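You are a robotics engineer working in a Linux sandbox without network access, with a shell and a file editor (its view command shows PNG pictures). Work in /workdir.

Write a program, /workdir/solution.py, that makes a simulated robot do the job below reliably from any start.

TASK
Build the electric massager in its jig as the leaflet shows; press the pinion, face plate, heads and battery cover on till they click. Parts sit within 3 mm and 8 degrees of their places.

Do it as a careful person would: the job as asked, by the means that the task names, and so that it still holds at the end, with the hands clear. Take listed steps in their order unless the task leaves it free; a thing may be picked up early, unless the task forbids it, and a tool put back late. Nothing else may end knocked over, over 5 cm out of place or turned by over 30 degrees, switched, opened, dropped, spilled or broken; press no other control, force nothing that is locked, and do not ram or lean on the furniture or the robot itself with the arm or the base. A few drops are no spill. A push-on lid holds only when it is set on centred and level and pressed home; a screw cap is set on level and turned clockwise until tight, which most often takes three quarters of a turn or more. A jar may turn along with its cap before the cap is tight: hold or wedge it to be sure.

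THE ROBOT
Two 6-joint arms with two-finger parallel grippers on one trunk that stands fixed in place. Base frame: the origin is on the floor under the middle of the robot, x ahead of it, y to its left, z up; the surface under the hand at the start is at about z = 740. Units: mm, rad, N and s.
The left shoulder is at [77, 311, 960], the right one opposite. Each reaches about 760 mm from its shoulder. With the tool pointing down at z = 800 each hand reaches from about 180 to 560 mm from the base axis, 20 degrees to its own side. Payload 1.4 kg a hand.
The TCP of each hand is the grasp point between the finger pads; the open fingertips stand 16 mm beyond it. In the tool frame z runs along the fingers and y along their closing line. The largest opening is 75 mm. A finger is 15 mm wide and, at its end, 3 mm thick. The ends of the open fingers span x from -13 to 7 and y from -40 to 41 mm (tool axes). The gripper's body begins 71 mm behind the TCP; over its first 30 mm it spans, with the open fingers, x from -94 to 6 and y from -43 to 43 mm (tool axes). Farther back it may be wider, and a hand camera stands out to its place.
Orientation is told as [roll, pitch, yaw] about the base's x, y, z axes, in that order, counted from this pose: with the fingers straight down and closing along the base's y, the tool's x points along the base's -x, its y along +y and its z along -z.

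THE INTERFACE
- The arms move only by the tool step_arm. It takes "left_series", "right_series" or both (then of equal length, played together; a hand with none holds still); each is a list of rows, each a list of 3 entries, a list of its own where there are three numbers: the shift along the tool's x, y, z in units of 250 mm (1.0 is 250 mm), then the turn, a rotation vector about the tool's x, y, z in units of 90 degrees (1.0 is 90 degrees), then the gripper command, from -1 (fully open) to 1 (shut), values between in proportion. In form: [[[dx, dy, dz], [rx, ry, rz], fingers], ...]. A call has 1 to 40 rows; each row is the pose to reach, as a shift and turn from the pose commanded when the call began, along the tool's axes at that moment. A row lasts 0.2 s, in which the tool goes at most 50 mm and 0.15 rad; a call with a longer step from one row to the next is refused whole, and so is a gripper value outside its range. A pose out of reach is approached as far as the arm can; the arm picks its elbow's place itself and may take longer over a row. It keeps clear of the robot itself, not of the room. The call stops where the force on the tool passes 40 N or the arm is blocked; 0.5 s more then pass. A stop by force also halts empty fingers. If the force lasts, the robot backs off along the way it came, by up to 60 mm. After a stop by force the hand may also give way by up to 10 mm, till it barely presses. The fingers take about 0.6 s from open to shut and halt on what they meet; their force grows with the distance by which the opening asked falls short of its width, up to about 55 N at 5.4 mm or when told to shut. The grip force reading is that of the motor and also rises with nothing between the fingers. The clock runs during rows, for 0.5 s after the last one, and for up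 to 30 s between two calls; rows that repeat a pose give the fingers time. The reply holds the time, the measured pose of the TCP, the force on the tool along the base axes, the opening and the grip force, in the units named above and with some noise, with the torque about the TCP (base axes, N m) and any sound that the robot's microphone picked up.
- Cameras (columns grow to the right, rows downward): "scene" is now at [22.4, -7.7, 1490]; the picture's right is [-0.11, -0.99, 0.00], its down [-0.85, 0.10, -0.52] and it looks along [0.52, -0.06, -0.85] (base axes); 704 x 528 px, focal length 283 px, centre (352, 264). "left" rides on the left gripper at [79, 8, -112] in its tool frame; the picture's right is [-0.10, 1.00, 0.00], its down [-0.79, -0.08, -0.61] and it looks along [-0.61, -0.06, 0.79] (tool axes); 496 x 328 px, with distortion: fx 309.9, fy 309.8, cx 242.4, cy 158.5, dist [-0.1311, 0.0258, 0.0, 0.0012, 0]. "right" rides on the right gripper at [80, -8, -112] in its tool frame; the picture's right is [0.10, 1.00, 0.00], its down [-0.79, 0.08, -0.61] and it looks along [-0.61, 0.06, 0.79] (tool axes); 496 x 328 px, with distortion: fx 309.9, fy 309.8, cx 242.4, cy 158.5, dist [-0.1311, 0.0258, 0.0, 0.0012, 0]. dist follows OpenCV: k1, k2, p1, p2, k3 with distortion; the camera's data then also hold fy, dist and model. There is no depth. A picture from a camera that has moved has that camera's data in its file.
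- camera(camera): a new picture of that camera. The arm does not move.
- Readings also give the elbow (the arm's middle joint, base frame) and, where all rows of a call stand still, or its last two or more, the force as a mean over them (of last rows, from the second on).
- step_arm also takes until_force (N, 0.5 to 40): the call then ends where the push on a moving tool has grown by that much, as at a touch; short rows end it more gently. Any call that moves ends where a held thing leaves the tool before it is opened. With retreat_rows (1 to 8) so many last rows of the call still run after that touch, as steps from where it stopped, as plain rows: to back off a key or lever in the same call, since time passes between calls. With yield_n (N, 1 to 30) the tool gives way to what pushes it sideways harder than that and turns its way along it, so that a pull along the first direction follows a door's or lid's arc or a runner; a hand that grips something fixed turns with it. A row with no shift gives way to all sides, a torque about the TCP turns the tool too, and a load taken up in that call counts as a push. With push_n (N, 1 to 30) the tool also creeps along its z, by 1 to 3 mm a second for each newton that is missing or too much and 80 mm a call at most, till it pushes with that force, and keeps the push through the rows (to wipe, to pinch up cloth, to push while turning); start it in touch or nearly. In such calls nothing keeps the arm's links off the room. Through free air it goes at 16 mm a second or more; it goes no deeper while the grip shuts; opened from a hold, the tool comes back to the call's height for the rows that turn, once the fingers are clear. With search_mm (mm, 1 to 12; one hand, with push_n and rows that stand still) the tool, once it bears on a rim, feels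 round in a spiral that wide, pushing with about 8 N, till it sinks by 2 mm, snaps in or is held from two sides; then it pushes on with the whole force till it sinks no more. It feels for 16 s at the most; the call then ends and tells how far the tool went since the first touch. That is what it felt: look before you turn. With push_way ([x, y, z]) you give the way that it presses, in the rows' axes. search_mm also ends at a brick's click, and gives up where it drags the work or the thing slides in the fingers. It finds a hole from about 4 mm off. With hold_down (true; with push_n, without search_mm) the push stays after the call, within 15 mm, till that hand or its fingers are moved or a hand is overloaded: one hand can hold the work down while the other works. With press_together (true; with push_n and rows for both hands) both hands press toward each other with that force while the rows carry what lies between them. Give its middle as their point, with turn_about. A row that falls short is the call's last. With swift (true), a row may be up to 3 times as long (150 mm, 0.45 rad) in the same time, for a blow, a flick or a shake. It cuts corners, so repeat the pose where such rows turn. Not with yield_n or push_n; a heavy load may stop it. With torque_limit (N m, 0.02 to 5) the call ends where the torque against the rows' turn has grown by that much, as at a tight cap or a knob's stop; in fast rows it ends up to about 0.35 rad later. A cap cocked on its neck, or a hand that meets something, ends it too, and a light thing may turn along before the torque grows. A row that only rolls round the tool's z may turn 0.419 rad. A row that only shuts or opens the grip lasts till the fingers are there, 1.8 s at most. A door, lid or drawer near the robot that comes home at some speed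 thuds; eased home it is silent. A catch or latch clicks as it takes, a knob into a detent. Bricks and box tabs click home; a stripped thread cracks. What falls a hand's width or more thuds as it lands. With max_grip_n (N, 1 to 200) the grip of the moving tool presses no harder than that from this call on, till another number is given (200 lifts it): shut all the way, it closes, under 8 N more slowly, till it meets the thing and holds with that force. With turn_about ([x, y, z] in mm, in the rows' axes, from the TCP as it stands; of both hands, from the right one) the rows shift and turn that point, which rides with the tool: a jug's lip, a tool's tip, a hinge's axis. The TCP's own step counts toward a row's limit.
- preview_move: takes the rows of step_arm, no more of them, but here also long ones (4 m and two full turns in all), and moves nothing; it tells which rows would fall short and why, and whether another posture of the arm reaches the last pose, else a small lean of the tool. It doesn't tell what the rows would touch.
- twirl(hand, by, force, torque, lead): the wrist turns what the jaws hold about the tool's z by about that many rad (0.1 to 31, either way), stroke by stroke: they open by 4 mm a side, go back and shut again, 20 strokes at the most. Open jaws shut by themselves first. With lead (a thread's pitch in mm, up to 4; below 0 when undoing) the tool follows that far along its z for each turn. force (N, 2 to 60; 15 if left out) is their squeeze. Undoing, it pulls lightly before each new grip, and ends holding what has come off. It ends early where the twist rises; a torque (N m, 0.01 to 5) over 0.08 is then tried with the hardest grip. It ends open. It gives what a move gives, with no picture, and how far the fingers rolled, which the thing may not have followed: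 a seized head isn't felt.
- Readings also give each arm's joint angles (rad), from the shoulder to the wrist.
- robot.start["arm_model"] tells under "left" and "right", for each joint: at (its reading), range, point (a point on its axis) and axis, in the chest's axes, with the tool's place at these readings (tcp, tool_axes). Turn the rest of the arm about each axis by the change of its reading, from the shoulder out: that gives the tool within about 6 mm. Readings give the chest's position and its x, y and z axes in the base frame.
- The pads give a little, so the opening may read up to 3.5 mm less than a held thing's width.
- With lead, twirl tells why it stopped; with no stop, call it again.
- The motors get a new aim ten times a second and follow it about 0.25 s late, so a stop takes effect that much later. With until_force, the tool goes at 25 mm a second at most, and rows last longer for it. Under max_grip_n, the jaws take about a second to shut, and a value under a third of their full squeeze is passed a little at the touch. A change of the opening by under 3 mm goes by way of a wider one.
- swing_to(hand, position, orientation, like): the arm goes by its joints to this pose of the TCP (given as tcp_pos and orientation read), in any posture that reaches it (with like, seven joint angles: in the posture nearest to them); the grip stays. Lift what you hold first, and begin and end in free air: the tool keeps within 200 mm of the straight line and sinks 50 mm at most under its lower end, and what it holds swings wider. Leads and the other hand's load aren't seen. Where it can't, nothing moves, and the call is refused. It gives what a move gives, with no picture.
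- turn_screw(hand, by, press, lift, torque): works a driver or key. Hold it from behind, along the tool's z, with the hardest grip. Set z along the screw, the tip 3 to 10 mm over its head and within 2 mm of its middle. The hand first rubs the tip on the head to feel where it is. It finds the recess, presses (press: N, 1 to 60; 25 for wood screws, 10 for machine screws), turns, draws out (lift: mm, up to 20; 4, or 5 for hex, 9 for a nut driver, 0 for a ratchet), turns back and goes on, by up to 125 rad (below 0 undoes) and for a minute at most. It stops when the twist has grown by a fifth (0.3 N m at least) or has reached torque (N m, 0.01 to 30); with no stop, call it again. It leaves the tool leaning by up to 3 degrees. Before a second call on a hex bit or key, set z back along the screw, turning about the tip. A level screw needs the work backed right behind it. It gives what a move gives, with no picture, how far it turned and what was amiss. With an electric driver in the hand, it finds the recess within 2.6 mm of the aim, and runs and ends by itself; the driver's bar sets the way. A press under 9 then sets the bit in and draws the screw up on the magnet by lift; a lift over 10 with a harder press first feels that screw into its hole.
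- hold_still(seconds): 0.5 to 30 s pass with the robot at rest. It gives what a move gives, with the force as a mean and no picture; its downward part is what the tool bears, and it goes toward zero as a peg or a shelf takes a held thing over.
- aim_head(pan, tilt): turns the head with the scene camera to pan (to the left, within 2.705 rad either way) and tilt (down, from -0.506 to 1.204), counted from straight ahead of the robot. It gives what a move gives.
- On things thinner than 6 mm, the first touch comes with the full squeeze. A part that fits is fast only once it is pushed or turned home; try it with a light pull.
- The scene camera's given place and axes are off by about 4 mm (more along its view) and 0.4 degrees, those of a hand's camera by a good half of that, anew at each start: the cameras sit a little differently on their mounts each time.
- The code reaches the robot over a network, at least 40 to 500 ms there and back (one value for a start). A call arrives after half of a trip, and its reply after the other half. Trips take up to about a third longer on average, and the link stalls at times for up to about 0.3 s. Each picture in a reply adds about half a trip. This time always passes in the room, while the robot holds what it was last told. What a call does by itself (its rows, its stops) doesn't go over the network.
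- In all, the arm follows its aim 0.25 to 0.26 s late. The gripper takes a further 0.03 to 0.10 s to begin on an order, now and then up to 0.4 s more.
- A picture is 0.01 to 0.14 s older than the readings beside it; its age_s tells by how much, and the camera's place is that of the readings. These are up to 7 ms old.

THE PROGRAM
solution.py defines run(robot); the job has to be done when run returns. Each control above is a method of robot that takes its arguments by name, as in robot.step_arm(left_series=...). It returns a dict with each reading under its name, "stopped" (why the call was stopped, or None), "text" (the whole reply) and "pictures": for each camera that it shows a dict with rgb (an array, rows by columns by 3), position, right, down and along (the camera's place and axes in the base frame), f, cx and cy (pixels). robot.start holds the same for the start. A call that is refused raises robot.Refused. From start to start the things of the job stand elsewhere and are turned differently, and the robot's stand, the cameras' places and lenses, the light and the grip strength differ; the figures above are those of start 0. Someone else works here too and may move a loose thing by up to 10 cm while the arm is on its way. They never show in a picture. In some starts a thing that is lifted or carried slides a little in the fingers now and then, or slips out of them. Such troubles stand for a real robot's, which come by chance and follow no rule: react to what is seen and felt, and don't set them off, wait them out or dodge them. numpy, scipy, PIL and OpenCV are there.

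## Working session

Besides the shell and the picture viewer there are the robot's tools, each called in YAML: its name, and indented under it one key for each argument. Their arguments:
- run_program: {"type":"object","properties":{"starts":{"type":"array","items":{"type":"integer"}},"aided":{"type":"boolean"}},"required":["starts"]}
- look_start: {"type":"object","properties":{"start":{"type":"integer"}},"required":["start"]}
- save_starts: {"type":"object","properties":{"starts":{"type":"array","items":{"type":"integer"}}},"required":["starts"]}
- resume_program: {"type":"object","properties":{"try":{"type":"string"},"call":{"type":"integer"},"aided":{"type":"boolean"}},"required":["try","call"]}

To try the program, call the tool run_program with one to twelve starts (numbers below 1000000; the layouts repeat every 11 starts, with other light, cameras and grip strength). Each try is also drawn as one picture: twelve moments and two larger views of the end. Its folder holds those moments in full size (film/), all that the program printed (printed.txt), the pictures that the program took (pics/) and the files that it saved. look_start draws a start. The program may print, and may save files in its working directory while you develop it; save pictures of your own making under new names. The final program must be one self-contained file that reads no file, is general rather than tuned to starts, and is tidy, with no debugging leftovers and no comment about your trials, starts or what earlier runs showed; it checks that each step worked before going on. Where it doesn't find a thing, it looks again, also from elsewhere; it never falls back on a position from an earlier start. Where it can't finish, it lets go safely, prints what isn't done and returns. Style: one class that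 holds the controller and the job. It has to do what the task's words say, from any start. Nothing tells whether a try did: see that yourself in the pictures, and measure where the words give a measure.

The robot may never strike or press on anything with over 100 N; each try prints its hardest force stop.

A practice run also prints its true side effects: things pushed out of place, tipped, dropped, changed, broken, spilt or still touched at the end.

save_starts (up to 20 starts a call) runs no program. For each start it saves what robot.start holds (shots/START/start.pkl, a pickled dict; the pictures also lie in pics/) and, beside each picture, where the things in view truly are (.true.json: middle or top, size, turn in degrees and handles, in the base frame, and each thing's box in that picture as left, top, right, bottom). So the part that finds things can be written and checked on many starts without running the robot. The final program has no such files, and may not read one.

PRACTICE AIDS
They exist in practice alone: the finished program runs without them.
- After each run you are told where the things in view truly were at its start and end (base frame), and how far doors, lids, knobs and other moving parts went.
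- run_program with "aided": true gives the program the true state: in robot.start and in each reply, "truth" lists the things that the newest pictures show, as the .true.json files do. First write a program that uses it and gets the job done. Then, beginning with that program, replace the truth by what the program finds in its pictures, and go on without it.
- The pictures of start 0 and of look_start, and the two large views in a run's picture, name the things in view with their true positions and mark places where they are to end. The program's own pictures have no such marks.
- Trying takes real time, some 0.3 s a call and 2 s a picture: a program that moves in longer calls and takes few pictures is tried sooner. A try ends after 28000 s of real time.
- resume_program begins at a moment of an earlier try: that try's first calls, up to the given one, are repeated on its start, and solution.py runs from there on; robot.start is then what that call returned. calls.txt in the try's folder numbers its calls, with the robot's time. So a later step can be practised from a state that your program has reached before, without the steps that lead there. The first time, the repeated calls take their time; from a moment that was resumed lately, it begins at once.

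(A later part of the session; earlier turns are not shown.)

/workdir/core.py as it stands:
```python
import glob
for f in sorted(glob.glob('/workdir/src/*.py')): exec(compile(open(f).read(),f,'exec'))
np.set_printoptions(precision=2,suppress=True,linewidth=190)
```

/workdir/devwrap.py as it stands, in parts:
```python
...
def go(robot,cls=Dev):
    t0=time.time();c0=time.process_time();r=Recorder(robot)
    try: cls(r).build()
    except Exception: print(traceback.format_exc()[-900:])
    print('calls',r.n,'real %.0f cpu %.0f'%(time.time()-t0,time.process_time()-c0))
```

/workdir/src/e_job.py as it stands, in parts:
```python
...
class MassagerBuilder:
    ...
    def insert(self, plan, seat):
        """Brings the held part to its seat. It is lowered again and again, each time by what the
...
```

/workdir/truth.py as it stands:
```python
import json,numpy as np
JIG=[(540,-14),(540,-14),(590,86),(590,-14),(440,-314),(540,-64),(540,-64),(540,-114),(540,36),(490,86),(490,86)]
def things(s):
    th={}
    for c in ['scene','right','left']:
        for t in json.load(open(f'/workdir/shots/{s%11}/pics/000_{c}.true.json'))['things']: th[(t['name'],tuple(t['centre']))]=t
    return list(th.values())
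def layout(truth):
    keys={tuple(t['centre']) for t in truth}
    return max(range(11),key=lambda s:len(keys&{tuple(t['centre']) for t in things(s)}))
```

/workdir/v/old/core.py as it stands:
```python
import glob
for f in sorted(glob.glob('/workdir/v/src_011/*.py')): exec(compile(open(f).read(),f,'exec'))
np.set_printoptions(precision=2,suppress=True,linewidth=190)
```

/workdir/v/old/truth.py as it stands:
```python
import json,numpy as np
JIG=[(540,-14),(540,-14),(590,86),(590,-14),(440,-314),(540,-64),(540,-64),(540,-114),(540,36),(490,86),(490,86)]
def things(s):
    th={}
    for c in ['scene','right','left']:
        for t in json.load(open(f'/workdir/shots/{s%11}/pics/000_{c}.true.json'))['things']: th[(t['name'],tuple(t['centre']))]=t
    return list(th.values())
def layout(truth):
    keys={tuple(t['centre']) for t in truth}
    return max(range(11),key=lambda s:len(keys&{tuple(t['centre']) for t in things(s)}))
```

```bash
cd /workdir && sed -n 1,440p src/e_job.py
```

```text
# ---------------------------------------------------------------- the job

TRAVEL_HEIGHT = 120.0
HOVER_HEIGHT = 48.0
FULL_GAP = 75.0
PAD_GIVE = 1.2
PICK_PLAY = 12.0
RELEASE_PLAYS = (8.0, 6.0, 4.5, 3.3, 2.3)
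LEANS = np.radians([10, 15, 20, 25, 30, 35, 40, 44, 47, 50])
YAWS = np.radians(np.arange(0, 360, 10))
FRICTION = np.array([5, 12, 9, 10, 9, 7]) / 1000
BACKSTEP = np.array([7, 4, 7, 8, 14, 14]) / 1000
RUN_UP = 16.0
GOOD_MERIT = 2.0
FINE = (1.5, 1.2, 0.9, 0.7, 0.7)
# Where a part that doesn't go in is tried next: along the camera's view and across it.
PROBES = [(0, 0)] * 3 + [(-2, 0), (2, 0), (0, 1.1), (0, -1.1), (0, 0), (-3.5, 0), (3.5, 0),
                         (-2, 1.1), (2, -1.1), (-2, -1.1), (2, 1.1)]


class Setback(Exception):
    """A step has gone wrong, and has to begin again."""


class MassagerBuilder:
    """Finds the jig and the parts, and builds the massager with both arms."""

    def __init__(self, robot):
        self.robot = robot
        self.reply = robot.start
        self.arms = [self.wake(side) for side in ("left", "right")]
        self.jig = self.jig_from_scene = self.last_seen = None
        self.leaflet = []
        self.things = []
        self.on_table = []
        self.sightings = []
        self.known_room = {}
        self.latched = 0

    def wake(self, side):
        arm = make_arm(self.reply, side)
        tool = tool_reading(self.reply, side)
        arm.errors = np.zeros(21)
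        arm.angles = angles_for(arm, tool)
        arm.aim = arm.angles.copy()
        arm.lead = {1: FRICTION.copy(), -1: -FRICTION}
        arm.gap = arm.asked_gap = FULL_GAP
        arm.given_mount = arm.mount = inverse(tool) @ make_view(self.reply["pictures"][side]).frame
        arm.held, arm.parked = None, False
        return arm

    def other(self, arm):
        return self.arms[arm is self.arms[0]]

    def nearest_arm(self, frame):
        return min(self.arms, key=lambda arm: np.linalg.norm(arm.base - frame[:3, 3]))

    def loose(self, part):
        return [thing for thing in self.things if thing.part is part and not thing.seated]

    def seated(self, *parts):
        return [thing for thing in self.things if thing.seated and any(thing.part is part for part in parts)]

    def trace(self, *words, **more):
        pass

    # ------------------------------------------------------------ moving

    def tool(self, arm):
        return true_tool(arm, arm.angles)

    def note_reply(self, reply):
        """Takes in the readings, and counts the snap fits that were heard to take or to let go."""
        self.reply = reply
        heard = str(reply.get("heard"))
        self.latched += heard.count("snap") - heard.count("pop")
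        for arm in self.arms:
            arm.angles = angles_for(arm, tool_reading(reply, arm.side))
            arm.gap = reply[arm.side + "_finger_gap"]

    def send(self, arm, aims):
        """Gives the motors these aims, a row each. Tells whether they got through all of them."""
        aims = np.clip(aims, arm.limits[:, 0] + 0.01, arm.limits[:, 1] - 0.01)
        back = inverse(arm_chain(arm, arm.aim)[-1])
        steps = [back @ arm_chain(arm, aim)[-1] for aim in aims]
        fingers = float(np.clip(1 - 2 * arm.asked_gap / FULL_GAP, -1, 1))
        rows = [[(step[:3, 3] / 250).tolist(), (rotvec(step) / (np.pi / 2)).tolist(), fingers] for step in steps]
        try:
            self.note_reply(self.robot.step_arm(**{arm.side + "_series": rows}))
        except self.robot.Refused as refusal:
            raise Setback(f"a move was refused: {refusal}") from refusal
        complete = not self.reply["stopped"] and "out of reach" not in self.reply["text"]
        arm.aim, arm.parked = aims[-1] if complete else arm.angles.copy(), False
        self.trace("INCOMPLETE", self.reply["stopped"], arm.gap, text=True, when=not complete)
        self.trace("HEARD", self.reply.get("heard"), when="heard" in self.reply)
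        if arm.held and arm.gap < arm.held.width - 5:
            raise Setback(f"the {arm.held.part.name} slipped out")
        return complete

    def play(self, arm, course, force=0.0):
        """Takes the arm through the angles, a row each, aiming past them by what friction holds
        back, and by what it takes for the fingertips to bear down with the force."""
        lead, last = arm.aim - arm.angles, arm.angles.copy()
        run, aims = np.zeros(6), []
        for number, angles in enumerate(course):
            step = np.where(np.abs(angles - last) > 0.0007, angles - last, 0)
            run, last = np.where(step * run < 0, step, run + step), last + step
            wanted = np.where(run > 0, arm.lead[1], np.where(run < 0, arm.lead[-1], lead))
            lead = lead + np.clip(wanted - lead, -0.02, 0.02)
            aims.append(angles + lead + (force and min(force, 2 * number) * strain(arm, angles, FINGER_TIP)))
        return self.send(arm, aims), run

    def play_free(self, arm, course, gain=0.3):
        """Plays a course through free air, and learns from its end how much friction holds back."""
        complete, run = self.play(arm, course)
        lag = arm.aim - arm.angles
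        if complete and np.abs(lag).max() < 0.04:
            for way in (1, -1):
                arm.lead[way] += gain * (way * run > 0.005) * (lag - arm.lead[way])
        if self.reply["stopped"]:
            raise Setback(f"the {arm.side} arm was stopped on its way")
        return complete

    def follow(self, arm, tools, pace=30.0):
        """Eases the tool through the frames, at up to pace mm a row."""
        route = np.vstack([arm.angles, angles_to_read(arm, np.array(tools))]).clip(*arm.limits.T)
        fine = np.vstack([route[:1]] + [np.linspace(a, b, 6)[1:] for a, b in zip(route, route[1:])])
        frames = [arm_chain(arm, angles)[-1] for angles in fine]
        steps = np.array([difference(b, a) for a, b in zip(frames, frames[1:])])
        way = np.r_[0, np.cumsum(np.maximum(np.linalg.norm(steps[:, :3], axis=1), 330 * np.linalg.norm(steps[:, 3:], axis=1)))]
        speeds = np.ones(int(way[-1] / pace) + 4)
        speeds[[0, 1, -2, -1]] = 0.35, 0.7, 0.6, 0.25
        marks = np.cumsum(speeds) / speeds.sum() * way[-1]
        course = np.array([np.interp(marks, way, column) for column in fine.T]).T
        for first in range(0, len(course), 40):
            rows = course[first:first + 40]
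            if not self.play_free(arm, rows) and np.abs(rows[-1] - arm.angles).max() > 0.1:
                raise Setback(f"the {arm.side} arm fell short")

    def climb(self, arm, tool):
        """Frames from this one up to the height for travel, drawn in or out no more than the arm needs."""
        lowest = carry(tool, FINGER_APEX)[2] if arm.held is None else (tool @ arm.held.in_tool)[2, 3]
        rise = max(0.0, TABLE + TRAVEL_HEIGHT - lowest)
        inward = unit((arm.base - tool[:3, 3]) * [1, 1, 0])
        aside = np.array([pose(inward * way) @ tool for way in sorted(range(-80, 81, 4), key=abs)])
        levels = [raised(aside, height) for height in np.linspace(0, rise, int(rise / 15) + 2)[1:]]
        return [level[np.argmax(ease_of(arm, level).clip(max=-0.05))] for level in levels]

    def off_leaflet(self, tool):
        return min([60.0] + [clearance(carry(inverse(frame), tool[:3, 3]), solids) for frame, solids in self.leaflet])

    def travel(self, arm, goal):
        """Goes up, over and down to the goal."""
        up, down = self.climb(arm, self.tool(arm)), self.climb(arm, goal)
        margin = min(self.off_leaflet(up[-1]), self.off_leaflet(down[-1]))
        across = []
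        for angles in np.linspace(*angles_to_read(arm, np.array([up[-1], down[-1]])), 8)[1:-1]:
            tool = true_tool(arm, angles)
            across.append(self.climb(arm, pose(-X * max(0.0, margin - self.off_leaflet(tool))) @ tool)[-1])
        self.follow(arm, up + across + down[::-1] + [goal])

    def descent(self, arm, goal, beyond=0.0):
        """A course that backs off and comes down through the goal. Every joint then slides the
        same way each time, so that friction leaves the tool at the same place."""
        heights = np.r_[RUN_UP, RUN_UP - 2, np.arange(RUN_UP - 5, -beyond + 1, -2.5), -beyond + 0.6, -beyond]
        course = angles_to_read(arm, np.array([raised(goal, height) for height in heights]))
        sense = np.where(course[-1] < course[0], -1, 1)
        course = sense * np.minimum.accumulate(sense * course[::-1])[::-1]
        course -= sense * BACKSTEP * np.clip(2 * heights[:, None] / RUN_UP - 1, 0, 1)
        here = self.tool(arm)
        rise = max(0.0, goal[2, 3] + RUN_UP - here[2, 3])
        lifted = angles_to_read(arm, raised(here, 0.8 * rise))
        count = int(np.abs(course[0] - lifted).max() / 0.03) + 2
        return np.vstack([np.linspace(arm.angles, lifted, 2 + int(rise / 8))[1:],
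                          np.linspace(lifted, course[0], count)[1:], course[1:]])

    def descend(self, arm, goal):
        if not self.play_free(arm, self.descent(arm, goal), 0.6):
            raise Setback(f"the {arm.side} arm fell short")

    def shift_aim(self, arm, aim):
        count = int(np.abs(aim - arm.aim).max() / 0.015) + 1
        self.send(arm, [*np.linspace(arm.aim, aim, count + 1)[1:], aim])

    def sink(self, arm, depth):
        """Lowers the aim. Where the hand can't follow, the soft arm slides it outward under a light push."""
        self.shift_aim(arm, angles_for(arm, raised(arm_chain(arm, arm.aim)[-1], -depth)))

    def slack_aim(self, arm):
        return arm.angles + (arm.lead[1] + arm.lead[-1]) / 2

    def press(self, arm, force):
        """Bears straight down with about this force, without pushing sideways."""
        tool = self.tool(arm)
        here, lower = angles_to_read(arm, np.array([tool, raised(tool, -1)]))
        friction = np.clip((lower - here) / 0.0008, -1, 1) * (arm.lead[1] - arm.lead[-1]) / 2
        point = FINGER_TIP if arm.held is None else arm.held.in_tool[:3, 3]
        self.shift_aim(arm, self.slack_aim(arm) + friction + force * strain(arm, arm.angles, point))

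    def relax(self, arm):
        aim = self.slack_aim(arm)
        self.send(arm, np.linspace(arm.aim, aim, int(np.abs(aim - arm.aim).max() / 0.04) + 2)[1:])

    def set_gap(self, arm, gap):
        arm.asked_gap = gap
        self.send(arm, [arm.aim] * 2)

    def lift(self, arm):
        self.follow(arm, self.climb(arm, self.tool(arm))[:3], 12.0)

    def let_go(self, arm, gap):
        """Opens the fingers without springing aside, and lifts them clear."""
        self.relax(arm)
        arm.held = None
        self.set_gap(arm, gap)
        self.lift(arm)

    def park(self, arm):
        if not arm.parked:
            outward = np.sign(arm.base[1])
            self.travel(arm, pose(arm.base + [215, 150 * outward, -50], leaning(0.3 * outward, 0.2)))
            arm.parked = True

    def go(self, arm, goal, gap):
        """Gets the other arm out of the way, and travels to the goal while the fingers take the gap."""
        self.park(self.other(arm))
        arm.asked_gap = gap
        self.travel(arm, goal)

    # ------------------------------------------------------------ seeing

    def bodies(self, but=None, bulk=False):
        """The frames and solids of all that stands on the table."""
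        standing = [(thing.frame, thing.part.bulk if bulk else thing.part.shape.solids)
                    for thing in self.things if thing is not but and all(thing is not arm.held for arm in self.arms)]
        return standing + ([] if but is JIG else [(self.jig, JIG.solids)]) + self.leaflet

    def look(self, arm):
        """A picture of the arm's camera, placed by what is known of the arm's errors."""
        reply = self.robot.camera(camera=arm.side)
        self.note_reply({**self.reply, "heard": reply.get("heard")})
        view = make_view(reply["pictures"][arm.side])
        view.arm, view.gap = arm, arm.gap
        view.angles = angles_for(arm, view.frame @ inverse(arm.given_mount))
        self.place_view(view, true_tool(arm, view.angles))
        return view

    def place_view(self, view, tool):
        arm, other = view.arm, self.other(view.arm)
        view.tool, view.frame = tool, tool @ arm.mount
        view.blockers = [(tool, hand_solids(view.gap + 2 * (arm.held is not None)), 1.2),
                         (self.tool(other), hand_solids(other.gap), 2.5)]

    def with_things(self, view, but=None):
        """The view with all that may hide the thing sought."""
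        bodies = [(frame, solids, 0.3) for frame, solids in self.bodies(but)]
        bodies += [(self.tool(arm) @ arm.held.in_tool, arm.held.part.shape.solids, 2.0)
                   for arm in self.arms if arm.held is not None and arm.held is not but]
        return Record(**{**vars(view), "blockers": view.blockers + bodies})

    def sight_jig(self, view, reach=14, slack=1.0):
        """Fits the jig in a view. Gives the fit, or None if the jig isn't there."""
        plates = self.seated(PLATE)
        whole, housing = (with_plate(form) if plates else form for form in (JIG, HOUSING))
        seen = self.with_things(view, JIG)
        seen.blockers = [blocker for blocker in seen.blockers if all(blocker[0] is not plate.frame for plate in plates)]
        trust = trust_of(*[4 * slack] * 3, *[0.7 * slack] * 3)
        found = locate(whole, seen, self.jig, reach, trust, slack=slack)
        if found.match < 0.35 or found.count < 100:
            return None
        if slack == 1:
            base = fit(shape(BASE.edges, whole.solids), [seen], found.frame, found.frame, trust, FINE)
            spread = np.linalg.inv(base.information + trust) + np.linalg.inv(trust_of(0.8, 0.8, 0.2, 0.1, 0.1, 0.7))
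            found = fit(housing, [seen], found.frame, base.frame, np.linalg.inv(spread), FINE)
        return found

    def look_at_housing(self, arm):
        """A picture of the arm's camera, placed by the housing that it shows."""
        view = self.look(arm)
        housing = self.sight_jig(view) or self.sight_jig(view, 35, 3.0)
        if not housing:
            raise Setback("the housing isn't seen")
        self.place_view(view, self.jig @ inverse(housing.frame) @ view.tool)
        return view

    def recognise(self, view, part, frame, reach, yaws=None, but=None):
        """Fits a part within reach mm of the frame. Gives the fit, which has no match if the colours are wrong."""
        seen = self.with_things(view, but)
        pixels = min(30.0, reach * view.focal[0] / np.linalg.norm(frame[:3, 3] - view.frame[:3, 3]))
        found = locate(part.shape, seen, frame, pixels, trust_of(8, 8, 2, 0.5, 0.5, 6),
                       tooth_turns(part.shape) if yaws is None else yaws)
        found.match *= shows_mark(seen, part, found.frame)
        return found

    def sight(self, thing, view, reach, least_share=0.3):
        """Brings a loose thing's frame up to date, unless it is hidden. If it is gone, it is forgotten.
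        Tells whether it may still be there."""
        if shown_share(self.with_things(view, thing), thing.part.shape, thing.frame) < least_share:
            return True
        found = self.recognise(view, thing.part, thing.frame, reach, but=thing)
        self.trace("sight", thing.part.name, found.match, found.count, difference(found.frame, thing.frame), views=[self.with_things(view, thing)], found=found, form=thing.part.shape, when=least_share < 0.5 or found.match < 0.33)
        if found.match < 0.33:
            self.forget(thing)
            return False
        thing.frame = found.frame
        return True

    def keep_in_sight(self, thing, view, reach):
        if not self.sight(thing, view, reach):
            self.take_stock(view, thing.frame[:3, 3], 150)
            raise Setback(f"the {thing.part.name} isn't where it was")

    def forget(self, thing):
        self.things = [other for other in self.things if other is not thing]
        self.last_seen = thing.frame[:3, 3]

    def take_stock(self, view, near, reach, but=None):
        """Brings the loose things within reach mm of a place up to date with what a view shows."""
        eye = view.frame[:3, 3]
        for thing in [thing for part in PLAINEST_FIRST for thing in self.loose(part)]:
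            place = thing.frame[:3, 3]
            if thing is not but and np.linalg.norm(place - eye) < 400 and np.linalg.norm((place - near)[:2]) < reach:
                thing.frame = upright([*place[:2], TABLE if place[2] < TABLE + 8 else place[2]], yaw_of(thing.frame))
                self.sight(thing, view, 12, 0.8)
        grid = table_grid(np.maximum(near[:2] - reach, [170, -900]), np.minimum(near[:2] + reach, 900), CELL)
        for part in PLAINEST_FIRST:
            if len(self.seated(part)) < len(part.seats):
                spots = marked_spots(view, part.mark, grid)
                spots = spots[np.linalg.norm(spots - eye, axis=1) < 480]
                for spot in spots[unblocked(self.with_things(view), spots + Z * (part.mark.height + 1))][:10]:
                    self.examine(view, part, spot)

    def examine(self, view, part, spot):
        """Adds the part to the list of things if the view shows it at a spot where none is known."""
        if self.room(spot + np.array([[0, 0, 5], [0, 0, 30]]), table=False) < 5:
            return
        oblong = part.symmetry == np.pi
        found = self.recognise(view, part, pose(spot), 8 if oblong else 4, np.arange(0, part.symmetry, 0.2) if part.symmetry else (0.0,))
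        if found.match < 0.45 or shown_share(self.with_things(view), part.shape, found.frame) < 0.55:
            return
        frame = onto_table(view, found.frame, part.height / 2)
        rivals = [thing for thing in self.loose(part) if thing is not view.arm.held]
        apart = [np.linalg.norm((thing.frame - frame)[:2, 3]) for thing in rivals]
        self.trace("new", part.name, frame[:2, 3], found.match, apart)
        if rivals and (min(apart) < 18 or len(self.loose(part) + self.seated(part)) >= len(part.seats)):
            unseen = [shown_share(self.with_things(view, thing), part.shape, thing.frame) < 0.8 or gap < 18
                      or np.linalg.norm(thing.frame[:3, 3] - view.frame[:3, 3]) > 400 for thing, gap in zip(rivals, apart)]
            rivals[np.argmin(np.where(unseen, apart, np.inf))].frame = frame
        elif len(self.loose(part) + self.seated(part)) < len(part.seats):
            self.things.append(Record(part=part, frame=frame, seated=False, relays=0, turned=False))
            self.on_table.append(frame[:2, 3])

    def search(self, satisfied, near, spread):
        """Looks over the table, round that place first, till it is satisfied. Tells whether it is."""
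        if satisfied():
            return True
        grid = table_grid((220, -800), (800, 801), 25.0).reshape(-1, 3) + 10 * Z
        chance = np.exp(-np.linalg.norm((grid - near)[:, :2], axis=1) / spread)
        chance *= np.min([np.linalg.norm((grid - arm.base)[:, :2], axis=1) for arm in self.arms], 0) < 740
        options = [option for arm in self.arms for option in self.lookouts(arm, grid)]
        for _ in range(24):
            best = max(options, key=lambda option: chance @ option.shown * (1.0 if option.arm.parked else 1.4))
            options = [option for option in options if option is not best]
            chance *= 1 - best.shown
            try:
                self.go(best.arm, best.tool, FULL_GAP)
            except Setback:
                continue
            view = self.look(best.arm)
            self.take_stock(view, view.frame[:3, 3], 450)
            if satisfied():
                return True
        return False

    def lookouts(self, arm, grid):
        """Tool frames from which to look over the table, with how well each shows the grid's points."""
        tools = np.array([pose([*(arm.base + turn(Z * heading) @ X * out)[:2], TABLE + height], leaning(heading + swing, lean))
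                          for heading in np.arange(-1.2, 1.3, 0.2) for out in (230, 310, 390, 470)
                          for height, lean in ((150, 0.0), (190, 0.25)) for swing in (-0.6, 0, 0.6)])
        tools = tools[(ease_of(arm, tools) > 0.4) & (tools[:, 0, 3] < self.jig[0, 3] + 20)
                      & (np.sign(arm.base[1]) * tools[:, 1, 3] > -120)]
        lens = make_view(self.robot.start["pictures"][arm.side])
        others = [(self.jig, [cylinder(47, 0, 70)], 0.0)] + [(*body, 0.0) for body in self.leaflet]
        fingers = hand_solids(FULL_GAP)
        for tool in tools:
            lens.frame, lens.blockers = tool @ arm.mount, [(tool, fingers, 4.0)] + others
            distance = np.linalg.norm(grid - lens.frame[:3, 3], axis=1)
            shown = distance < 470
            shown[shown] = in_picture(lens, project(lens, grid[shown]), 22) & unblocked(lens, grid[shown])
            yield Record(arm=arm, tool=tool, shown=shown * np.clip((520 - distance) / 170, 0, 0.85))

    # ------------------------------------------------------------ calibrating

    def find_jig(self):
        """Finds the jig and the leaflet with the head's camera. Tells whether the jig was found."""
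        for pan in (None, 0.0, 0.6, -0.6):
            if pan is not None:
                self.note_reply(self.robot.aim_head(pan=pan, tilt=1.0))
            view = make_view(self.robot.camera(camera="scene")["pictures"]["scene"])
            self.jig = self.jig_from_scene = jig_in_scene(view)
            if self.jig is not None:
                self.leaflet = leaflet_in_scene(view, self.jig)
                self.last_seen = self.jig[:3, 3]
                self.on_table.append(self.jig[:2, 3])
                return True
        return False

    def viewpoints(self, arm):
        """Tool frames from which the camera has the jig just below the fingertips."""
        target = carry(self.jig, [0, -20, 40])
        heading = np.arctan2(*(target - arm.base)[1::-1])
        tools = []
        for distance, lean, swing, roll in itertools.product((250, 300, 350, 400), np.radians([5, 15, 25, 35]),
                                                             (-0.7, -0.35, 0, 0.35, 0.7), (-0.3, 0, 0.3)):
            axes = turn(Z * (heading + swing)) @ turn(X * roll) @ leaning(0, lean)
            tools.append(pose(target - axes @ carry(arm.mount, unit(np.array([0, -0.28, 1])) * distance), axes))
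        tools = np.array(tools)
        return tools[(ease_of(arm, tools) > 0.7) & (tools[:, 2, 3] > TABLE + 135) & (tools[:, 0, 3] < target[0])]

    def calibrate(self, arm):
        """Looks at the jig from several postures to learn the arm's errors and its camera's mount.
        Tells whether it has seen enough."""
        options = self.viewpoints(arm)
        if len(options) < 3:
            return False
        angles = angles_to_read(arm, options)
        choice = np.argmin(np.abs(angles[:, 4:]).sum(1) + np.abs(options[:, 2, 3] - TABLE - 185) / 50)
        views, tried = [], []
        while len(views) < 6 and len(tried) < 12:
            tried.append(choice)
            with contextlib.suppress(Setback):
                self.go(arm, options[choice], (FULL_GAP, 25.0, 50.0)[len(views) % 3])
            view = self.look(arm)
            found = self.sight_jig(view, *((50, 8.0) if len(views) < 2 else (25, 3.0)))
            if found:
                views.append(view)
                self.sightings.append(Record(arm=arm, angles=view.angles, information=found.information,
                                             in_camera=inverse(view.frame) @ found.frame))
```

```bash
cd /workdir && sed -n 441,935p src/e_job.py
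```

```text
                self.solve_errors()
            spread = np.linalg.norm((angles[:, None] - angles[tried]) * [2, 1.5, 1, 1, 1.5, 1], axis=-1)
            choice = np.argmax(spread.min(1))
        if len(views) < 3:
            return False
        arm.mount = inverse(fit_fingers(views, arm.mount)) @ arm.mount
        self.solve_errors()
        for view in views:
            self.place_view(view, true_tool(arm, view.angles))
            self.take_stock(view, self.jig[:3, 3], 220)
        self.trace("calibrated", len(tried), arm.errors[:9] * 57.3, arm.errors[9:12], difference(arm.mount, arm.given_mount), self.jig[:3, 3], np.degrees(yaw_of(self.jig)))
        return True

    def solve_errors(self):
        """Fits both arms' errors and the jig's place to all sightings of the jig."""
        floor = np.linalg.inv(trust_of(0.7, 0.7, 0.7, 0.15, 0.15, 0.15))
        level = np.eye(6)[:, [0, 1, 5]]
        left, right = self.arms
        for _ in range(3):
            trust = block_diag(error_trust(left), error_trust(right), level.T @ trust_of(6, 6, 6, 1, 1, 1) @ level)
            pull = trust @ np.r_[-left.errors, -right.errors, level.T @ difference(self.jig_from_scene, self.jig)]
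            for sighting in self.sightings:
                arm = sighting.arm
                seen = true_tool(arm, sighting.angles) @ arm.mount @ sighting.in_camera
                rates = np.zeros((6, 45))
                first = 21 * (arm is right)
                rates[:, first:first + 21], rates[:, 42:] = error_rates(arm, sighting.angles, seen[:3, 3]), -level
                miss = difference(self.jig, seen)
                weight = np.linalg.inv(floor + np.linalg.inv(sighting.information + 1e-6 * np.eye(6)))
                if len(self.sightings) > 4 and sighting is not self.sightings[-1]:
                    weight = weight / (1 + miss @ weight @ miss / 60)
                trust, pull = trust + rates.T @ weight @ rates, pull + rates.T @ weight @ miss
            step = np.linalg.solve(trust, pull)
            left.errors, right.errors = left.errors + step[:21], right.errors + step[21:42]
            self.jig = nudged(self.jig, level @ step[42:])

    # ------------------------------------------------------------ planning

    def room(self, points, but=None, table=True):
        """How far the points are from the table and all that stands on it, up to 30 mm."""
        least = min(30.0, points[:, 2].min() - TABLE + 3) if table else 30.0
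        for frame, solids in self.bodies(but, bulk=True):
            local = carry(inverse(frame), points)
            local = local[clearance(local, [bounds_of(solids)]) < least]
            if len(local):
                least = min(least, clearance(local, solids).min())
        return least

    def hand_room(self, arm, tool, gap, but):
        """The room round the hand at this frame and on its way down to it."""
        fingers, body = carry(tool, finger_points(gap)), carry(tool, body_points(arm.mount))
        fingers = np.vstack([fingers, fingers[::3] + 8 * Z, fingers[1::3] + 25 * Z])
        return min(self.room(fingers, but), self.room(body, but) / 2)

    def planned_room(self, arm, tool, gap, but):
        key = (arm.side, gap, id(but), *tool[:3].round(2).ravel())
        if key not in self.known_room:
            self.known_room[key] = self.hand_room(arm, tool, gap, but)
        return self.known_room[key]

    def reach_ease(self, arm, tools):
        """How well the arm gets to these frames from above."""
        return np.minimum(ease_of(arm, tools), 3 * ease_of(arm, raised(tools, HOVER_HEIGHT)) + 0.5)

    def best_transfer(self, thing, source, goal, seated):
        """The best way to take a thing from one frame to another, or None."""
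        part = thing.part
        grasps = [(hold, lean, ahead, grasp_frame(hold, yaw, lean, ahead)) for hold in part.grips
                  for yaw in (YAWS if hold.yaw is None else (hold.yaw, hold.yaw + np.pi))
                  for lean in LEANS for ahead in hold.ahead]
        frames = np.array([grasp[-1] for grasp in grasps])
        taste = np.array([-0.6 * abs(lean - 0.4) - 8 * max(0, lean - 0.55) ** 2 - 0.01 * abs(ahead) for _, lean, ahead, _ in grasps])
        source = upright(source[:3, 3], yaw_of(source) if part.symmetry else 0.0)
        goals = np.array([upright(goal[:3, 3], yaw) for yaw in (yaw_of(goal) + np.arange(0, 6.2, part.symmetry) if part.symmetry else YAWS)])
        picks = np.array([self.reach_ease(arm, source @ frames) for arm in self.arms])[:, None]
        places = np.array([self.reach_ease(arm, goals[:, None] @ frames) for arm in self.arms])
        hopes = np.where((picks > 0) & (places > 0), np.sqrt(np.abs(picks)) + (1 + seated) * np.sqrt(np.abs(places)) + taste, -9)
        best = None
        for index in np.argsort(-hopes, axis=None)[:(hopes > -9).sum()]:
            which, end, number = np.unravel_index(index, hopes.shape)
            if best and best.merit >= hopes[which, end, number] - 0.02:
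                break
            arm, (hold, lean, _, grasp) = self.arms[which], grasps[number]
            at_goal = self.planned_room(arm, raised(goals[end] @ grasp, 1), hold.width + RELEASE_PLAYS[-1], thing)
            if at_goal < 0.5:
                continue
            at_source = self.planned_room(arm, source @ grasp, hold.width + PICK_PLAY, thing)
            merit = hopes[which, end, number] - 0.3 * (max(0, 4 - at_goal) + max(0, 3 - at_source))
            if at_source > 0 and (best is None or merit > best.merit):
                best = Record(arm=arm, thing=thing, seated=seated, hold=hold, grasp=grasp, source=source, goal=goals[end], merit=merit)
                self.trace(vars(best).update(lean=lean, ease=(picks[which, 0, number], places[which, end, number]), room=(at_source, at_goal)), when=False)
        return best

    def free_spots(self, thing):
        """Places amid where things have lain, with room to set this one down, and that room."""
        outline = ConvexHull(self.on_table + [self.jig[:2, 3] + [-150, side] for side in (-150, 150)]).equations
        spots = table_grid((250, -700), (650, 700), 20.0).reshape(-1, 3)
        spots = spots[(spots[:, :2] @ outline[:, :2].T + outline[:, 2]).max(1) < 0]
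        free = np.min([clearance(carry(inverse(frame), spots + 4 * Z), solids) for frame, solids in self.bodies(thing, True)], 0)
        free -= thing.part.radius
        return spots[free > 12], free[free > 12]

    def best_relay(self, thing, seat):
        """The best way to set a thing down where it can be gripped well for its seat, or None."""
        spots, free = self.free_spots(thing)
        stretch = sum(np.abs(np.linalg.norm((spots - self.nearest_arm(frame).base)[:, :2], axis=1) - 440) for frame in (thing.frame, seat))
        cost = stretch - 4 * np.minimum(free, 70) + np.maximum(0, 200 - np.linalg.norm(spots - self.jig[:3, 3], axis=1))
        best = None
            if not np.isfinite(cost).any() or (best and (best.merit > GOOD_MERIT or tried > 3)):
                break
            spot = spots[np.argmin(cost)]
            cost[np.linalg.norm(spots - spot, axis=1) < 70] = np.inf
            for yaw in np.arange(0, np.pi, np.pi / 9) if thing.part.symmetry == np.pi else (0.0,):
                first = self.best_transfer(thing, thing.frame, upright(spot, yaw), False)
                second = first and self.best_transfer(thing, upright(spot, yaw), seat, True)
                if second:
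                    first.merit = second.merit + 0.1 * (first.merit - 2)
                    best = first if not best or first.merit > best.merit else best
        return best

    def best_plan(self, part, seat):
        """How to get one of the loose parts of this kind to the seat, or nearer to it; or None."""
        self.known_room = {}
        plans = [self.best_transfer(thing, thing.frame, seat, True) for thing in self.loose(part)]
        best = max(filter(None, plans), key=lambda plan: plan.merit, default=None)
        if best and (best.merit > GOOD_MERIT or best.thing.relays > 1):
            return best
        for thing in self.loose(part):
            relay = self.best_relay(thing, seat)
            if relay and (not best or relay.merit > best.merit + 0.35):
                return relay
        return best

    def clearing_plan(self, thing):
        """How to move the nearest neighbour of a thing that can't be gripped out of the way; or None."""
        others = [other for other in self.things if other is not thing and not other.seated]
        for other in sorted(others, key=lambda other: np.linalg.norm((other.frame - thing.frame)[:2, 3]) + 60 * other.relays)[:2]:
            plan = self.best_relay(other, self.jig @ other.part.seats[0])
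            if plan:
                return plan
        return None

    def best_touch(self, thing, points):
        """An arm, and the tool's axes with which its shut fingertips get to all the points; or None."""
        options = []
        for arm in self.arms:
            heading = np.arctan2(*(points[0] - arm.base)[1::-1])
            ways = list(itertools.product(np.radians(np.arange(-40, 41, 10)), np.radians(np.arange(20, 61, 5)), (0, -0.5, 0.5, -1, 1)))
            axes = [leaning(heading + swing, lean) @ turn(Z * roll) for swing, lean, roll in ways]
            ease = np.min([self.reach_ease(arm, np.array([touching(point, own) for own in axes])) for point in points], 0)
            options += [(np.sqrt(value) - 0.5 * lean - 0.2 * abs(roll) - 0.2 * abs(swing), arm, own)
                        for value, own, (swing, lean, roll) in zip(ease, axes, ways) if value > 0]
        for _, arm, axes in sorted(options, key=lambda option: -option[0]):
            if all(self.hand_room(arm, touching(point, axes), 0.0, thing) > 2 for point in points):
                return arm, axes
        return None

    # ------------------------------------------------------------ picking

    def grasp_at(self, plan):
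        """The tool's frame for the planned grasp on the thing as it now stands."""
        yaw, frame = yaw_of(plan.source), plan.thing.frame
        if plan.hold.yaw is not None:
            yaw += wrapped(yaw_of(frame) - yaw, plan.thing.part.symmetry)
        return upright(frame[:3, 3], yaw) @ plan.grasp

    def pick(self, plan):
        arm, hold, thing, part = plan.arm, plan.hold, plan.thing, plan.thing.part
        self.trace("PLAN", part.name, plan.seated, arm.side, hold.width, np.degrees(plan.lean), plan.ease, plan.room, plan.merit, plan.source[:2, 3], plan.goal[:2, 3])
        self.go(arm, raised(self.grasp_at(plan), max(25.0, HOVER_HEIGHT - hold.low)), hold.width + PICK_PLAY)
        view = self.look(arm)
        self.keep_in_sight(thing, view, 14)
        self.take_stock(view, thing.frame[:3, 3], 110, thing)
        if np.linalg.norm((thing.frame - plan.source)[:2, 3]) > 20 or self.hand_room(arm, self.grasp_at(plan), hold.width + PICK_PLAY, thing) < -2:
            raise Setback(f"there is no room to grip the {part.name}")
        for _ in range(5):
            self.descend(arm, self.grasp_at(plan))
            view = self.look(arm)
            self.keep_in_sight(thing, view, 5)
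            miss = difference(self.grasp_at(plan), view.tool)
            across = miss[:3] @ view.tool[:3, 1]
            self.trace("grasp miss", miss)
            if abs(across) < 2.0 and abs(miss[2]) < 1.2 and np.linalg.norm(miss[:2] - across * view.tool[:2, 1]) < 1.8:
                break
        if np.linalg.norm(miss[:3]) > 6:
            raise Setback(f"the hand doesn't get to the {part.name}")
        self.set_gap(arm, 0.0)
        self.trace("gripped", arm.gap, self.reply[arm.side + "_grasp_force"])
        misfit = abs(arm.gap + PAD_GIVE - hold.width)
        if part is COVER and 1.1 < misfit < 3 and not thing.turned:
            thing.frame, thing.turned = thing.frame @ upright(0 * Z, np.pi / 2), True
            raise Setback("the cover lies the other way round")
        if misfit > 2.5:
            raise Setback(f"the {part.name} isn't gripped well")
        thing.in_tool = thing.as_gripped = squared_up(inverse(view.tool) @ thing.frame, hold)
        thing.width, thing.taken_at = arm.gap, self.grasp_at(plan)
        arm.held = thing

    def set_down(self, arm, goal):
        """Stands the held thing on the table, with the tool about at the goal."""
        thing = arm.held
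        self.travel(arm, raised(goal, HOVER_HEIGHT))
        self.descend(arm, raised(goal, TABLE + 4 - (goal @ thing.in_tool)[2, 3]))
        for _ in range(5):
            before = self.tool(arm)[2, 3]
            self.sink(arm, 5)
            if before - self.tool(arm)[2, 3] < 2 and (self.tool(arm) @ thing.in_tool)[2, 3] < TABLE + 4:
                break
        thing.frame = self.tool(arm) @ thing.in_tool
        thing.frame = upright([*thing.frame[:2, 3], TABLE], yaw_of(thing.frame))
        thing.relays += 1
        self.trace("set down", (self.tool(arm) @ thing.in_tool)[:3, 3], self.reply[arm.side + "_contact_force"])
        self.let_go(arm, thing.width + PICK_PLAY)
        self.keep_in_sight(thing, self.look(arm), 10)

    def move_aside(self, plan):
        self.pick(plan)
        self.set_down(plan.arm, plan.goal @ plan.grasp)

    def draw_in(self, plate):
        """Draws the face plate nearer, with the shut fingertips hooked in one of its holes."""
        centre = plate.frame[:3, 3]
        inward = unit((self.nearest_arm(plate.frame).base - centre) * [1, 1, 0])
        outline = np.vstack([ring(PLATE.radius, z)[:, :3] for z in (4, 20)]) + centre
        pulls = [(length * np.cos(angle) - 10 * abs(angle), turn(Z * angle) @ inward * length)
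                 for angle in np.radians(np.arange(-50, 51, 10)) for length in range(30, 101, 10)
                 if all(self.room(outline + turn(Z * angle) @ inward * way, plate) > 5 for way in range(10, length + 1, 10))]

        def hook():
            return max(carry(plate.frame, np.c_[PINS, [4] * 4]), key=lambda hole: hole @ pull) - 3 * inward

        for _, pull in sorted(pulls, key=lambda option: -option[0])[::4]:
            touch = self.best_touch(plate, [hook() + share * pull for share in (0, 0.5, 1)])
            if touch:
                break
        else:
            raise Setback("the face plate is out of reach")
        arm, axes = touch
        self.trace("DRAG", arm.side, pull, np.degrees(np.arccos(-axes[2, 2])), ease_of(arm, touching(hook(), axes)))
        self.go(arm, raised(touching(hook(), axes), HOVER_HEIGHT), 0.0)
        self.keep_in_sight(plate, self.look(arm), 14)
        for _ in range(3):
            self.descend(arm, raised(touching(hook(), axes), 9))
            view = self.look(arm)
            self.keep_in_sight(plate, view, 5)
            self.trace("hook miss", difference(view.tool, raised(touching(hook(), axes), 9)))
            if np.linalg.norm((carry(view.tool, FINGER_APEX) - hook())[:2]) < 2.5:
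                break
        path = [hook() + pull * share for share in np.r_[0, 0, 0, np.linspace(0, 1, 25)]]
        self.play(arm, angles_to_read(arm, np.array([touching(point, axes) for point in path])), force=5.0)
        self.trace("dragged", carry(self.tool(arm), FINGER_APEX) - path[-1], self.reply[arm.side + "_contact_force"])
        self.let_go(arm, 0.0)
        self.forget(plate)
        self.last_seen = centre + pull

    # ------------------------------------------------------------ placing

    def measure_held(self, arm):
        """Where the held thing is against the housing, and the direction in which the camera sees it."""
        thing, view = arm.held, self.look_at_housing(arm)
        part, seen = thing.part, self.with_things(view, thing)
        prior = view.tool @ thing.as_gripped
        first = locate(part.shape, seen, view.tool @ thing.in_tool, 10, held_trust(view.tool, part, 3.0), tooth_turns(part.shape))
        prior = prior @ upright(0 * Z, 0 if part.symmetry == np.pi else yaw_of(inverse(prior) @ first.frame))
        found = fit(part.shape, [seen], first.frame, prior, held_trust(view.tool, part, 1.0), FINE)
        self.trace("held", first.match, found.match, difference(first.frame, found.frame), difference(found.frame, prior), views=[seen], found=found, form=part.shape)
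        if first.match > 1.15 * found.match:
            found = first
            thing.as_gripped = inverse(view.tool) @ found.frame
        if found.match < 0.3:
            raise Setback(f"the {part.name} isn't seen in the fingers")
        thing.in_tool = inverse(view.tool) @ found.frame
        return found.frame, unit(carry(found.frame, Z * part.height / 2) - view.frame[:3, 3])

    def insert(self, plan, seat):
        """Brings the held part to its seat. It is lowered again and again, each time by what the
        last landing has taught, till it goes in."""
        arm, thing, part = plan.arm, plan.thing, plan.thing.part
        seat = turned_like(seat, plan.goal @ plan.grasp @ thing.in_tool, part.symmetry)
        above = part.clear + 3
        self.travel(arm, raised(seat, above + RUN_UP) @ inverse(thing.in_tool))
        outward = unit((seat[:3, 3] - arm.base) * [1, 1, 0])
        bias, probe, height_errors, swept = -0.7 * outward, np.zeros(3), [], None
        probes, hovers = iter(PROBES), 0
        while True:
            frame, sight_line = self.measure_held(arm)
            if swept is not None and abs(frame[2, 3] - seat[2, 3] - part.entry) < 3.5:
                height_errors.append(seat[2, 3] + part.entry - frame[2, 3])
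            frame = pose(depth_correction(height_errors, sight_line)) @ frame
            seat = turned_like(seat, frame, part.symmetry)
            offset = frame @ inverse(self.tool(arm) @ thing.in_tool)
            miss = (frame[:3, 3] - seat[:3, 3]) * [1, 1, 0]
            self.trace("align", difference(frame, seat), depth_correction(height_errors, sight_line))
            if swept is not None:
                bias = np.clip(bias - 0.6 * (miss - 1.25 * swept - probe), -4, 4)
                self.relax(arm)
            elif hovers == 0 or (hovers < 4 and np.linalg.norm(miss) > 2):
                hovers += 1
                self.descend(arm, inverse(offset) @ raised(seat, above) @ inverse(thing.in_tool))
                continue
            along, across = next(probes, (None, None))
            if along is None:
                raise Setback(f"the {part.name} won't go in")
            ahead = unit(sight_line * [1, 1, 0])
            probe = along * ahead + across * np.cross(Z, ahead)
            goal = inverse(offset) @ pose(bias + probe) @ raised(seat, above) @ inverse(thing.in_tool)
            self.trace("try", bias, probe)
            swept = self.lower(arm, goal, lambda: (offset @ self.tool(arm) @ thing.in_tool - seat)[:3, 3])
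            if swept is None:
                thing.frame, thing.seated = seat, True
                return

    def lower(self, arm, goal, off_seat):
        """Lowers the held part from the goal on to its seat and presses it home. Gives None if it
        has gone in, else how far it slid sideways on what it met."""
        part, latched = arm.held.part, self.latched
        self.play(arm, self.descent(arm, goal, part.clear + 3 - max(part.entry - 7, -1)))
        landed = off_seat()
        self.trace("lowered", landed, self.reply[arm.side + "_contact_force"])
        if part.inside < landed[2] < part.entry + 3.5:
            self.sink(arm, 4)
            self.trace("urged", off_seat(), self.reply[arm.side + "_contact_force"])
        swept = (off_seat() - landed) * [1, 1, 0]
        if 1 < off_seat()[2] < part.inside + 0.5 and self.latched == latched:
            self.sink(arm, off_seat()[2] + 2)
            self.trace("home", off_seat(), self.reply[arm.side + "_contact_force"])
        for force in (6, 10, 14, 18, 22, 26) if part.press_at else (4,):
            clicked = self.latched > latched
            if off_seat()[2] > part.entry + (1.5 if force < 12 else -1.5):
                break
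            self.press(arm, force)
            self.trace("pressed", off_seat(), self.reply[arm.side + "_contact_force"], force)
            if clicked:
                break
        if part.press_at:
            return None if self.latched > latched or off_seat()[2] < 0.5 else swept
        return None if off_seat()[2] < 2.0 and np.linalg.norm(off_seat()[:2]) < 4 else swept

    def release(self, arm):
        """Lets go of a seated part, opening as wide as its neighbours allow."""
        thing = arm.held
        tool, width = thing.frame @ inverse(thing.in_tool), thing.width + PAD_GIVE
        play = next((play for play in RELEASE_PLAYS if self.hand_room(arm, tool, round(width + play, 1), thing) > 2), RELEASE_PLAYS[-1])
        self.trace("release", play)
        self.let_go(arm, width + play)

    def inspect(self, arm, thing):
        """Checks that a part that has no click to show for it rests on its seat."""
        with contextlib.suppress(Setback):
            seen, form = self.with_things(self.look_at_housing(arm), thing), thing.part.shape
            found = locate(form, seen, thing.frame, 14, trust_of(2, 2, 3, 2, 2, 5), tooth_turns(form))
            self.trace("rests at", difference(found.frame, thing.frame), found.match, views=[seen], found=found, form=form)
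            if found.match < 0.25 and shown_share(seen, form, thing.frame) > 0.3:
                thing.seated = False
                self.forget(thing)
            elif found.match > 0.4 and found.frame[2, 3] > thing.frame[2, 3] + 3:
                thing.frame, thing.seated = found.frame, False

    def press_again(self, thing):
        """Presses a seated part with the shut fingertips till it clicks."""
        spots = [carry(thing.frame, np.array(thing.part.press_at) * [1, side, 1]) for side in (1, -1)]
        spot = min(spots, key=lambda spot: spot[0])
        touch = self.best_touch(thing, [spot])
        if touch is None:
            return
        arm, axes = touch
        goal, latched = touching(spot, axes), self.latched
        self.go(arm, raised(goal, 30), 0.0)
        for height in (8, 2):
            offset = self.look_at_housing(arm).tool @ inverse(self.tool(arm))
            self.descend(arm, inverse(offset) @ raised(goal, height))
        self.sink(arm, 5)
        for force in (3, 6, 9, 12, 15):
            clicked = self.latched > latched
            self.press(arm, force)
            self.trace("tapped", thing.part.name, difference(offset @ self.tool(arm), goal)[:3], self.reply[arm.side + "_contact_force"], force)
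            if clicked or np.linalg.norm((offset @ self.tool(arm) - goal)[:3, 3]) > 7:
                break
        self.let_go(arm, 0.0)

    def secure(self, last):
        """Presses the snap-fitted parts again, the likeliest first, while one isn't known to hold."""
        fitted = self.seated(PINION, PLATE, HEAD, COVER)
        suspects = [thing for thing in fitted if thing.part is not PINION or not self.seated(PLATE)]
        suspects.sort(key=lambda thing: (thing is not last, thing.part is not PLATE))
        for thing in suspects + suspects[:2]:
            if self.latched >= len(fitted):
                break
            try:
                self.press_again(thing)
            except Setback as setback:
                self.trace("SETBACK", setback)
                self.recover()
        holds = self.latched >= len(fitted)
        self.latched = len(fitted)
        return holds

    # ------------------------------------------------------------ the steps

    def recover(self):
        """Gets both hands empty and clear after a setback."""
        for arm in self.arms:
            self.trace("RECOVER", arm, when=arm.held is not None)
            for _ in range(2):
                if arm.held and not arm.held.seated and arm.gap > arm.held.width - 5:
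                    with contextlib.suppress(Setback):
                        self.relax(arm)
                        self.set_down(arm, arm.held.taken_at)
            if arm.held and not arm.held.seated:
                arm.held.frame = self.tool(arm) @ arm.held.in_tool
                self.forget(arm.held)
            arm.held = None
            if not arm.parked:
                with contextlib.suppress(Setback):
                    self.let_go(arm, min(FULL_GAP, arm.gap + 6) if arm.asked_gap == 0 else arm.asked_gap)

    def lay_out(self):
        """Moves parts that the finished head would put out of reach."""
        for thing in [thing for part in (HEAD, SWITCH, BATTERY, COVER) for thing in self.loose(part)]:
            real, spot = self.things, [*(self.jig[:2, 3] - [130, 0]), TABLE + 100]
            self.things = real + [Record(part=HEAD, frame=self.jig @ seat, seated=True) for seat in HEAD.seats]
            self.known_room = {}
            shut_in = np.linalg.norm((thing.frame - self.jig)[:2, 3]) < 200 and not any(
                self.best_transfer(thing, thing.frame, upright(spot, yaw), False) for yaw in (0, 0.8, 1.6, 2.4))
            self.things, self.known_room = real, {}
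            plan = shut_in and self.best_relay(thing, self.jig @ thing.part.seats[0])
            self.trace("lay out", thing.part.name, bool(plan), when=shut_in)
            if plan:
                try:
                    self.move_aside(plan)
                except Setback as setback:
                    self.trace("SETBACK", setback)
                    self.recover()

    def install(self, part, seat):
        """Gets a part of this kind on to the seat. Gives it, or None if that fails."""
        for _ in range(10):
            try:
                if not self.search(lambda: self.loose(part), self.last_seen, 90):
                    return None
                plan = self.best_plan(part, seat)
                if plan and plan.seated:
                    self.pick(plan)
                    self.insert(plan, seat)
                    self.release(plan.arm)
                    if not part.press_at:
                        self.inspect(plan.arm, plan.thing)
                elif plan:
                    self.move_aside(plan)
                else:
                    self.make_way(self.loose(part)[0])
            except Setback as setback:
                self.trace("SETBACK", setback)
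                self.recover()
            for thing in self.seated(part):
                if np.linalg.norm((thing.frame - seat)[:3, 3]) < 1:
                    return thing
        return None

    def make_way(self, thing):
        """Tries to make a thing that can't be gripped easier to get at."""
        if thing.part is PLATE and np.linalg.norm((thing.frame[:3, 3] - self.nearest_arm(thing.frame).base)[:2]) > 600:
            return self.draw_in(thing)
        plan = self.clearing_plan(thing)
        return self.move_aside(plan) if plan else self.forget(thing)

    def prepare(self):
        """Finds the jig, learns the arms' errors and finds the parts. Tells whether the work can begin."""
        for arm in self.arms:
            with contextlib.suppress(Setback):
                self.park(arm)
        if not self.find_jig() or not all(self.calibrate(arm) for arm in self.arms):
            return False
        self.search(lambda: all(len(self.loose(part)) == len(part.seats) for part in LEAFLET_ORDER), self.jig[:3, 3], 400)
        self.trace("found", len(self.things), len(self.leaflet))
        self.lay_out()
        return True

    def build(self):
        steps = [(part, seat) for part in LEAFLET_ORDER for seat in part.seats]
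        if not self.prepare():
            print("The jig can't be seen well enough.")
        else:
            while steps:
                thing = self.install(steps[0][0], self.jig @ steps[0][1])
                if thing is None:
                    break
                if not self.secure(thing):
                    print(f"A click is missing after the {thing.part.name}, although all was pressed again.")
                steps.pop(0)
        for arm in self.arms:
            with contextlib.suppress(Setback):
                self.park(arm)
        print("Not fitted: " + ", ".join(part.name for part, _ in steps) + "." if steps else "The massager is built.")
```

```bash
cd /workdir && cat > solution.py <<'EOF'
import sys
sys.path.insert(0, '/workdir')
import devwrap


def run(robot):
    devwrap.go(robot)
EOF
cp -r src v/src_016
```

```text
(no output)
```

run_program:
  starts: [23,29]

```text
start 23: the program ran to its end; ended at 934 s after 448 calls; force stops 0; side effects: none; picture: runs/016_start23/film.png
truly, at the start (base frame, mm): small motor middle [406.0, -184.0, 760.0], turned 175.0 degrees; nylon gear middle [456.0, -37.0, 753.0], turned -66.0 degrees; nylon gear middle [701.0, 357.0, 753.0], turned -75.0 degrees; nylon gear middle [560.0, -174.0, 753.0], turned -28.0 degrees; nylon gear middle [554.0, 330.0, 753.0], turned -123.0 degrees; battery pack middle [619.0, 259.0, 749.0], turned 28.0 degrees; switch module middle [455.0, 57.0, 749.0], turned 99.0 degrees; brass pinion middle [648.0, -20.0, 746.0], turned -29.0 degrees; face plate middle [687.0, -244.0, 749.0], turned 80.0 degrees; massage head middle [435.0, -111.0, 752.0], turned -164.0 degrees; massage head middle [398.0, 38.0, 752.0], turned 78.0 degrees; massage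 head middle [499.0, -127.0, 752.0], turned -148.0 degrees; massage head middle [469.0, -239.0, 752.0], turned -167.0 degrees; battery cover middle [503.0, -360.0, 751.0], turned -51.0 degrees; massager housing middle [540.0, -14.0, 775.0], turned -90.0 degrees
truly, at the end (base frame, mm): battery pack middle [540.0, -52.0, 787.0], turned 89.0 degrees; switch module middle [540.0, -75.0, 787.0], turned 90.0 degrees; face plate middle [540.0, 14.0, 806.0], turned 89.0 degrees; massage head middle [558.0, 31.0, 818.0], turned -154.0 degrees; massage head middle [558.0, -4.0, 818.0], turned -32.0 degrees; massage head middle [522.0, 32.0, 818.0], turned 93.0 degrees; massage head middle [522.0, -4.0, 818.0], turned -178.0 degrees; battery cover middle [540.0, -63.0, 789.0], turned 90.0 degrees
The massager is built.
calls 448 real 1283 cpu 90

start 29: the program ran to its end; ended at 804 s after 351 calls; force stops 0; side effects: none; picture: runs/016_start29/film.png
truly, at the start (base frame, mm): small motor middle [381.0, 58.0, 760.0], turned -34.0 degrees; nylon gear middle [598.0, 112.0, 753.0], turned 113.0 degrees; nylon gear middle [474.0, 88.0, 753.0], turned -77.0 degrees; nylon gear middle [476.0, 305.0, 753.0], turned 115.0 degrees; nylon gear middle [410.0, 116.0, 753.0], turned -48.0 degrees; battery pack middle [406.0, -38.0, 749.0], turned 118.0 degrees; switch module middle [503.0, 1.0, 749.0], turned -116.0 degrees; brass pinion middle [595.0, -2.0, 746.0], turned -50.0 degrees; face plate middle [422.0, -191.0, 749.0], turned 88.0 degrees; massage head middle [563.0, -239.0, 752.0], turned -51.0 degrees; massage head middle [527.0, -532.0, 752.0], turned -117.0 degrees; massage head middle [589.0, -339.0, 752.0], turned 64.0 degrees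; massage head middle [523.0, -375.0, 752.0], turned -10.0 degrees; battery cover middle [371.0, -494.0, 751.0], turned -96.0 degrees; massager housing middle [540.0, -114.0, 775.0], turned -90.0 degrees
truly, at the end (base frame, mm): nylon gear middle [522.0, -102.0, 800.0], turned 41.0 degrees; nylon gear middle [558.0, -102.0, 800.0], turned -126.0 degrees; nylon gear middle [523.0, -66.0, 800.0], turned 155.0 degrees; nylon gear middle [558.0, -66.0, 800.0], turned -69.0 degrees; battery pack middle [406.0, -38.0, 749.0], turned 118.0 degrees; switch module middle [503.0, 1.0, 749.0], turned -116.0 degrees; brass pinion middle [540.0, -85.0, 793.0], turned -52.0 degrees; face plate middle [540.0, -84.0, 806.0], turned 90.0 degrees; massage head middle [558.0, -66.0, 818.0], turned -51.0 degrees; massage head middle [522.0, -66.0, 818.0], turned -137.0 degrees; massage head middle [558.0, -102.0, 818.0], turned 115.0 degrees; massage head middle [522.0, -102.0, 818.0], turned 50.0 degrees; battery cover middle [371.0, -494.0, 751.0], turned -96.0 degrees
Not fitted: switch, battery, battery cover.
calls 351 real 1102 cpu 79
```

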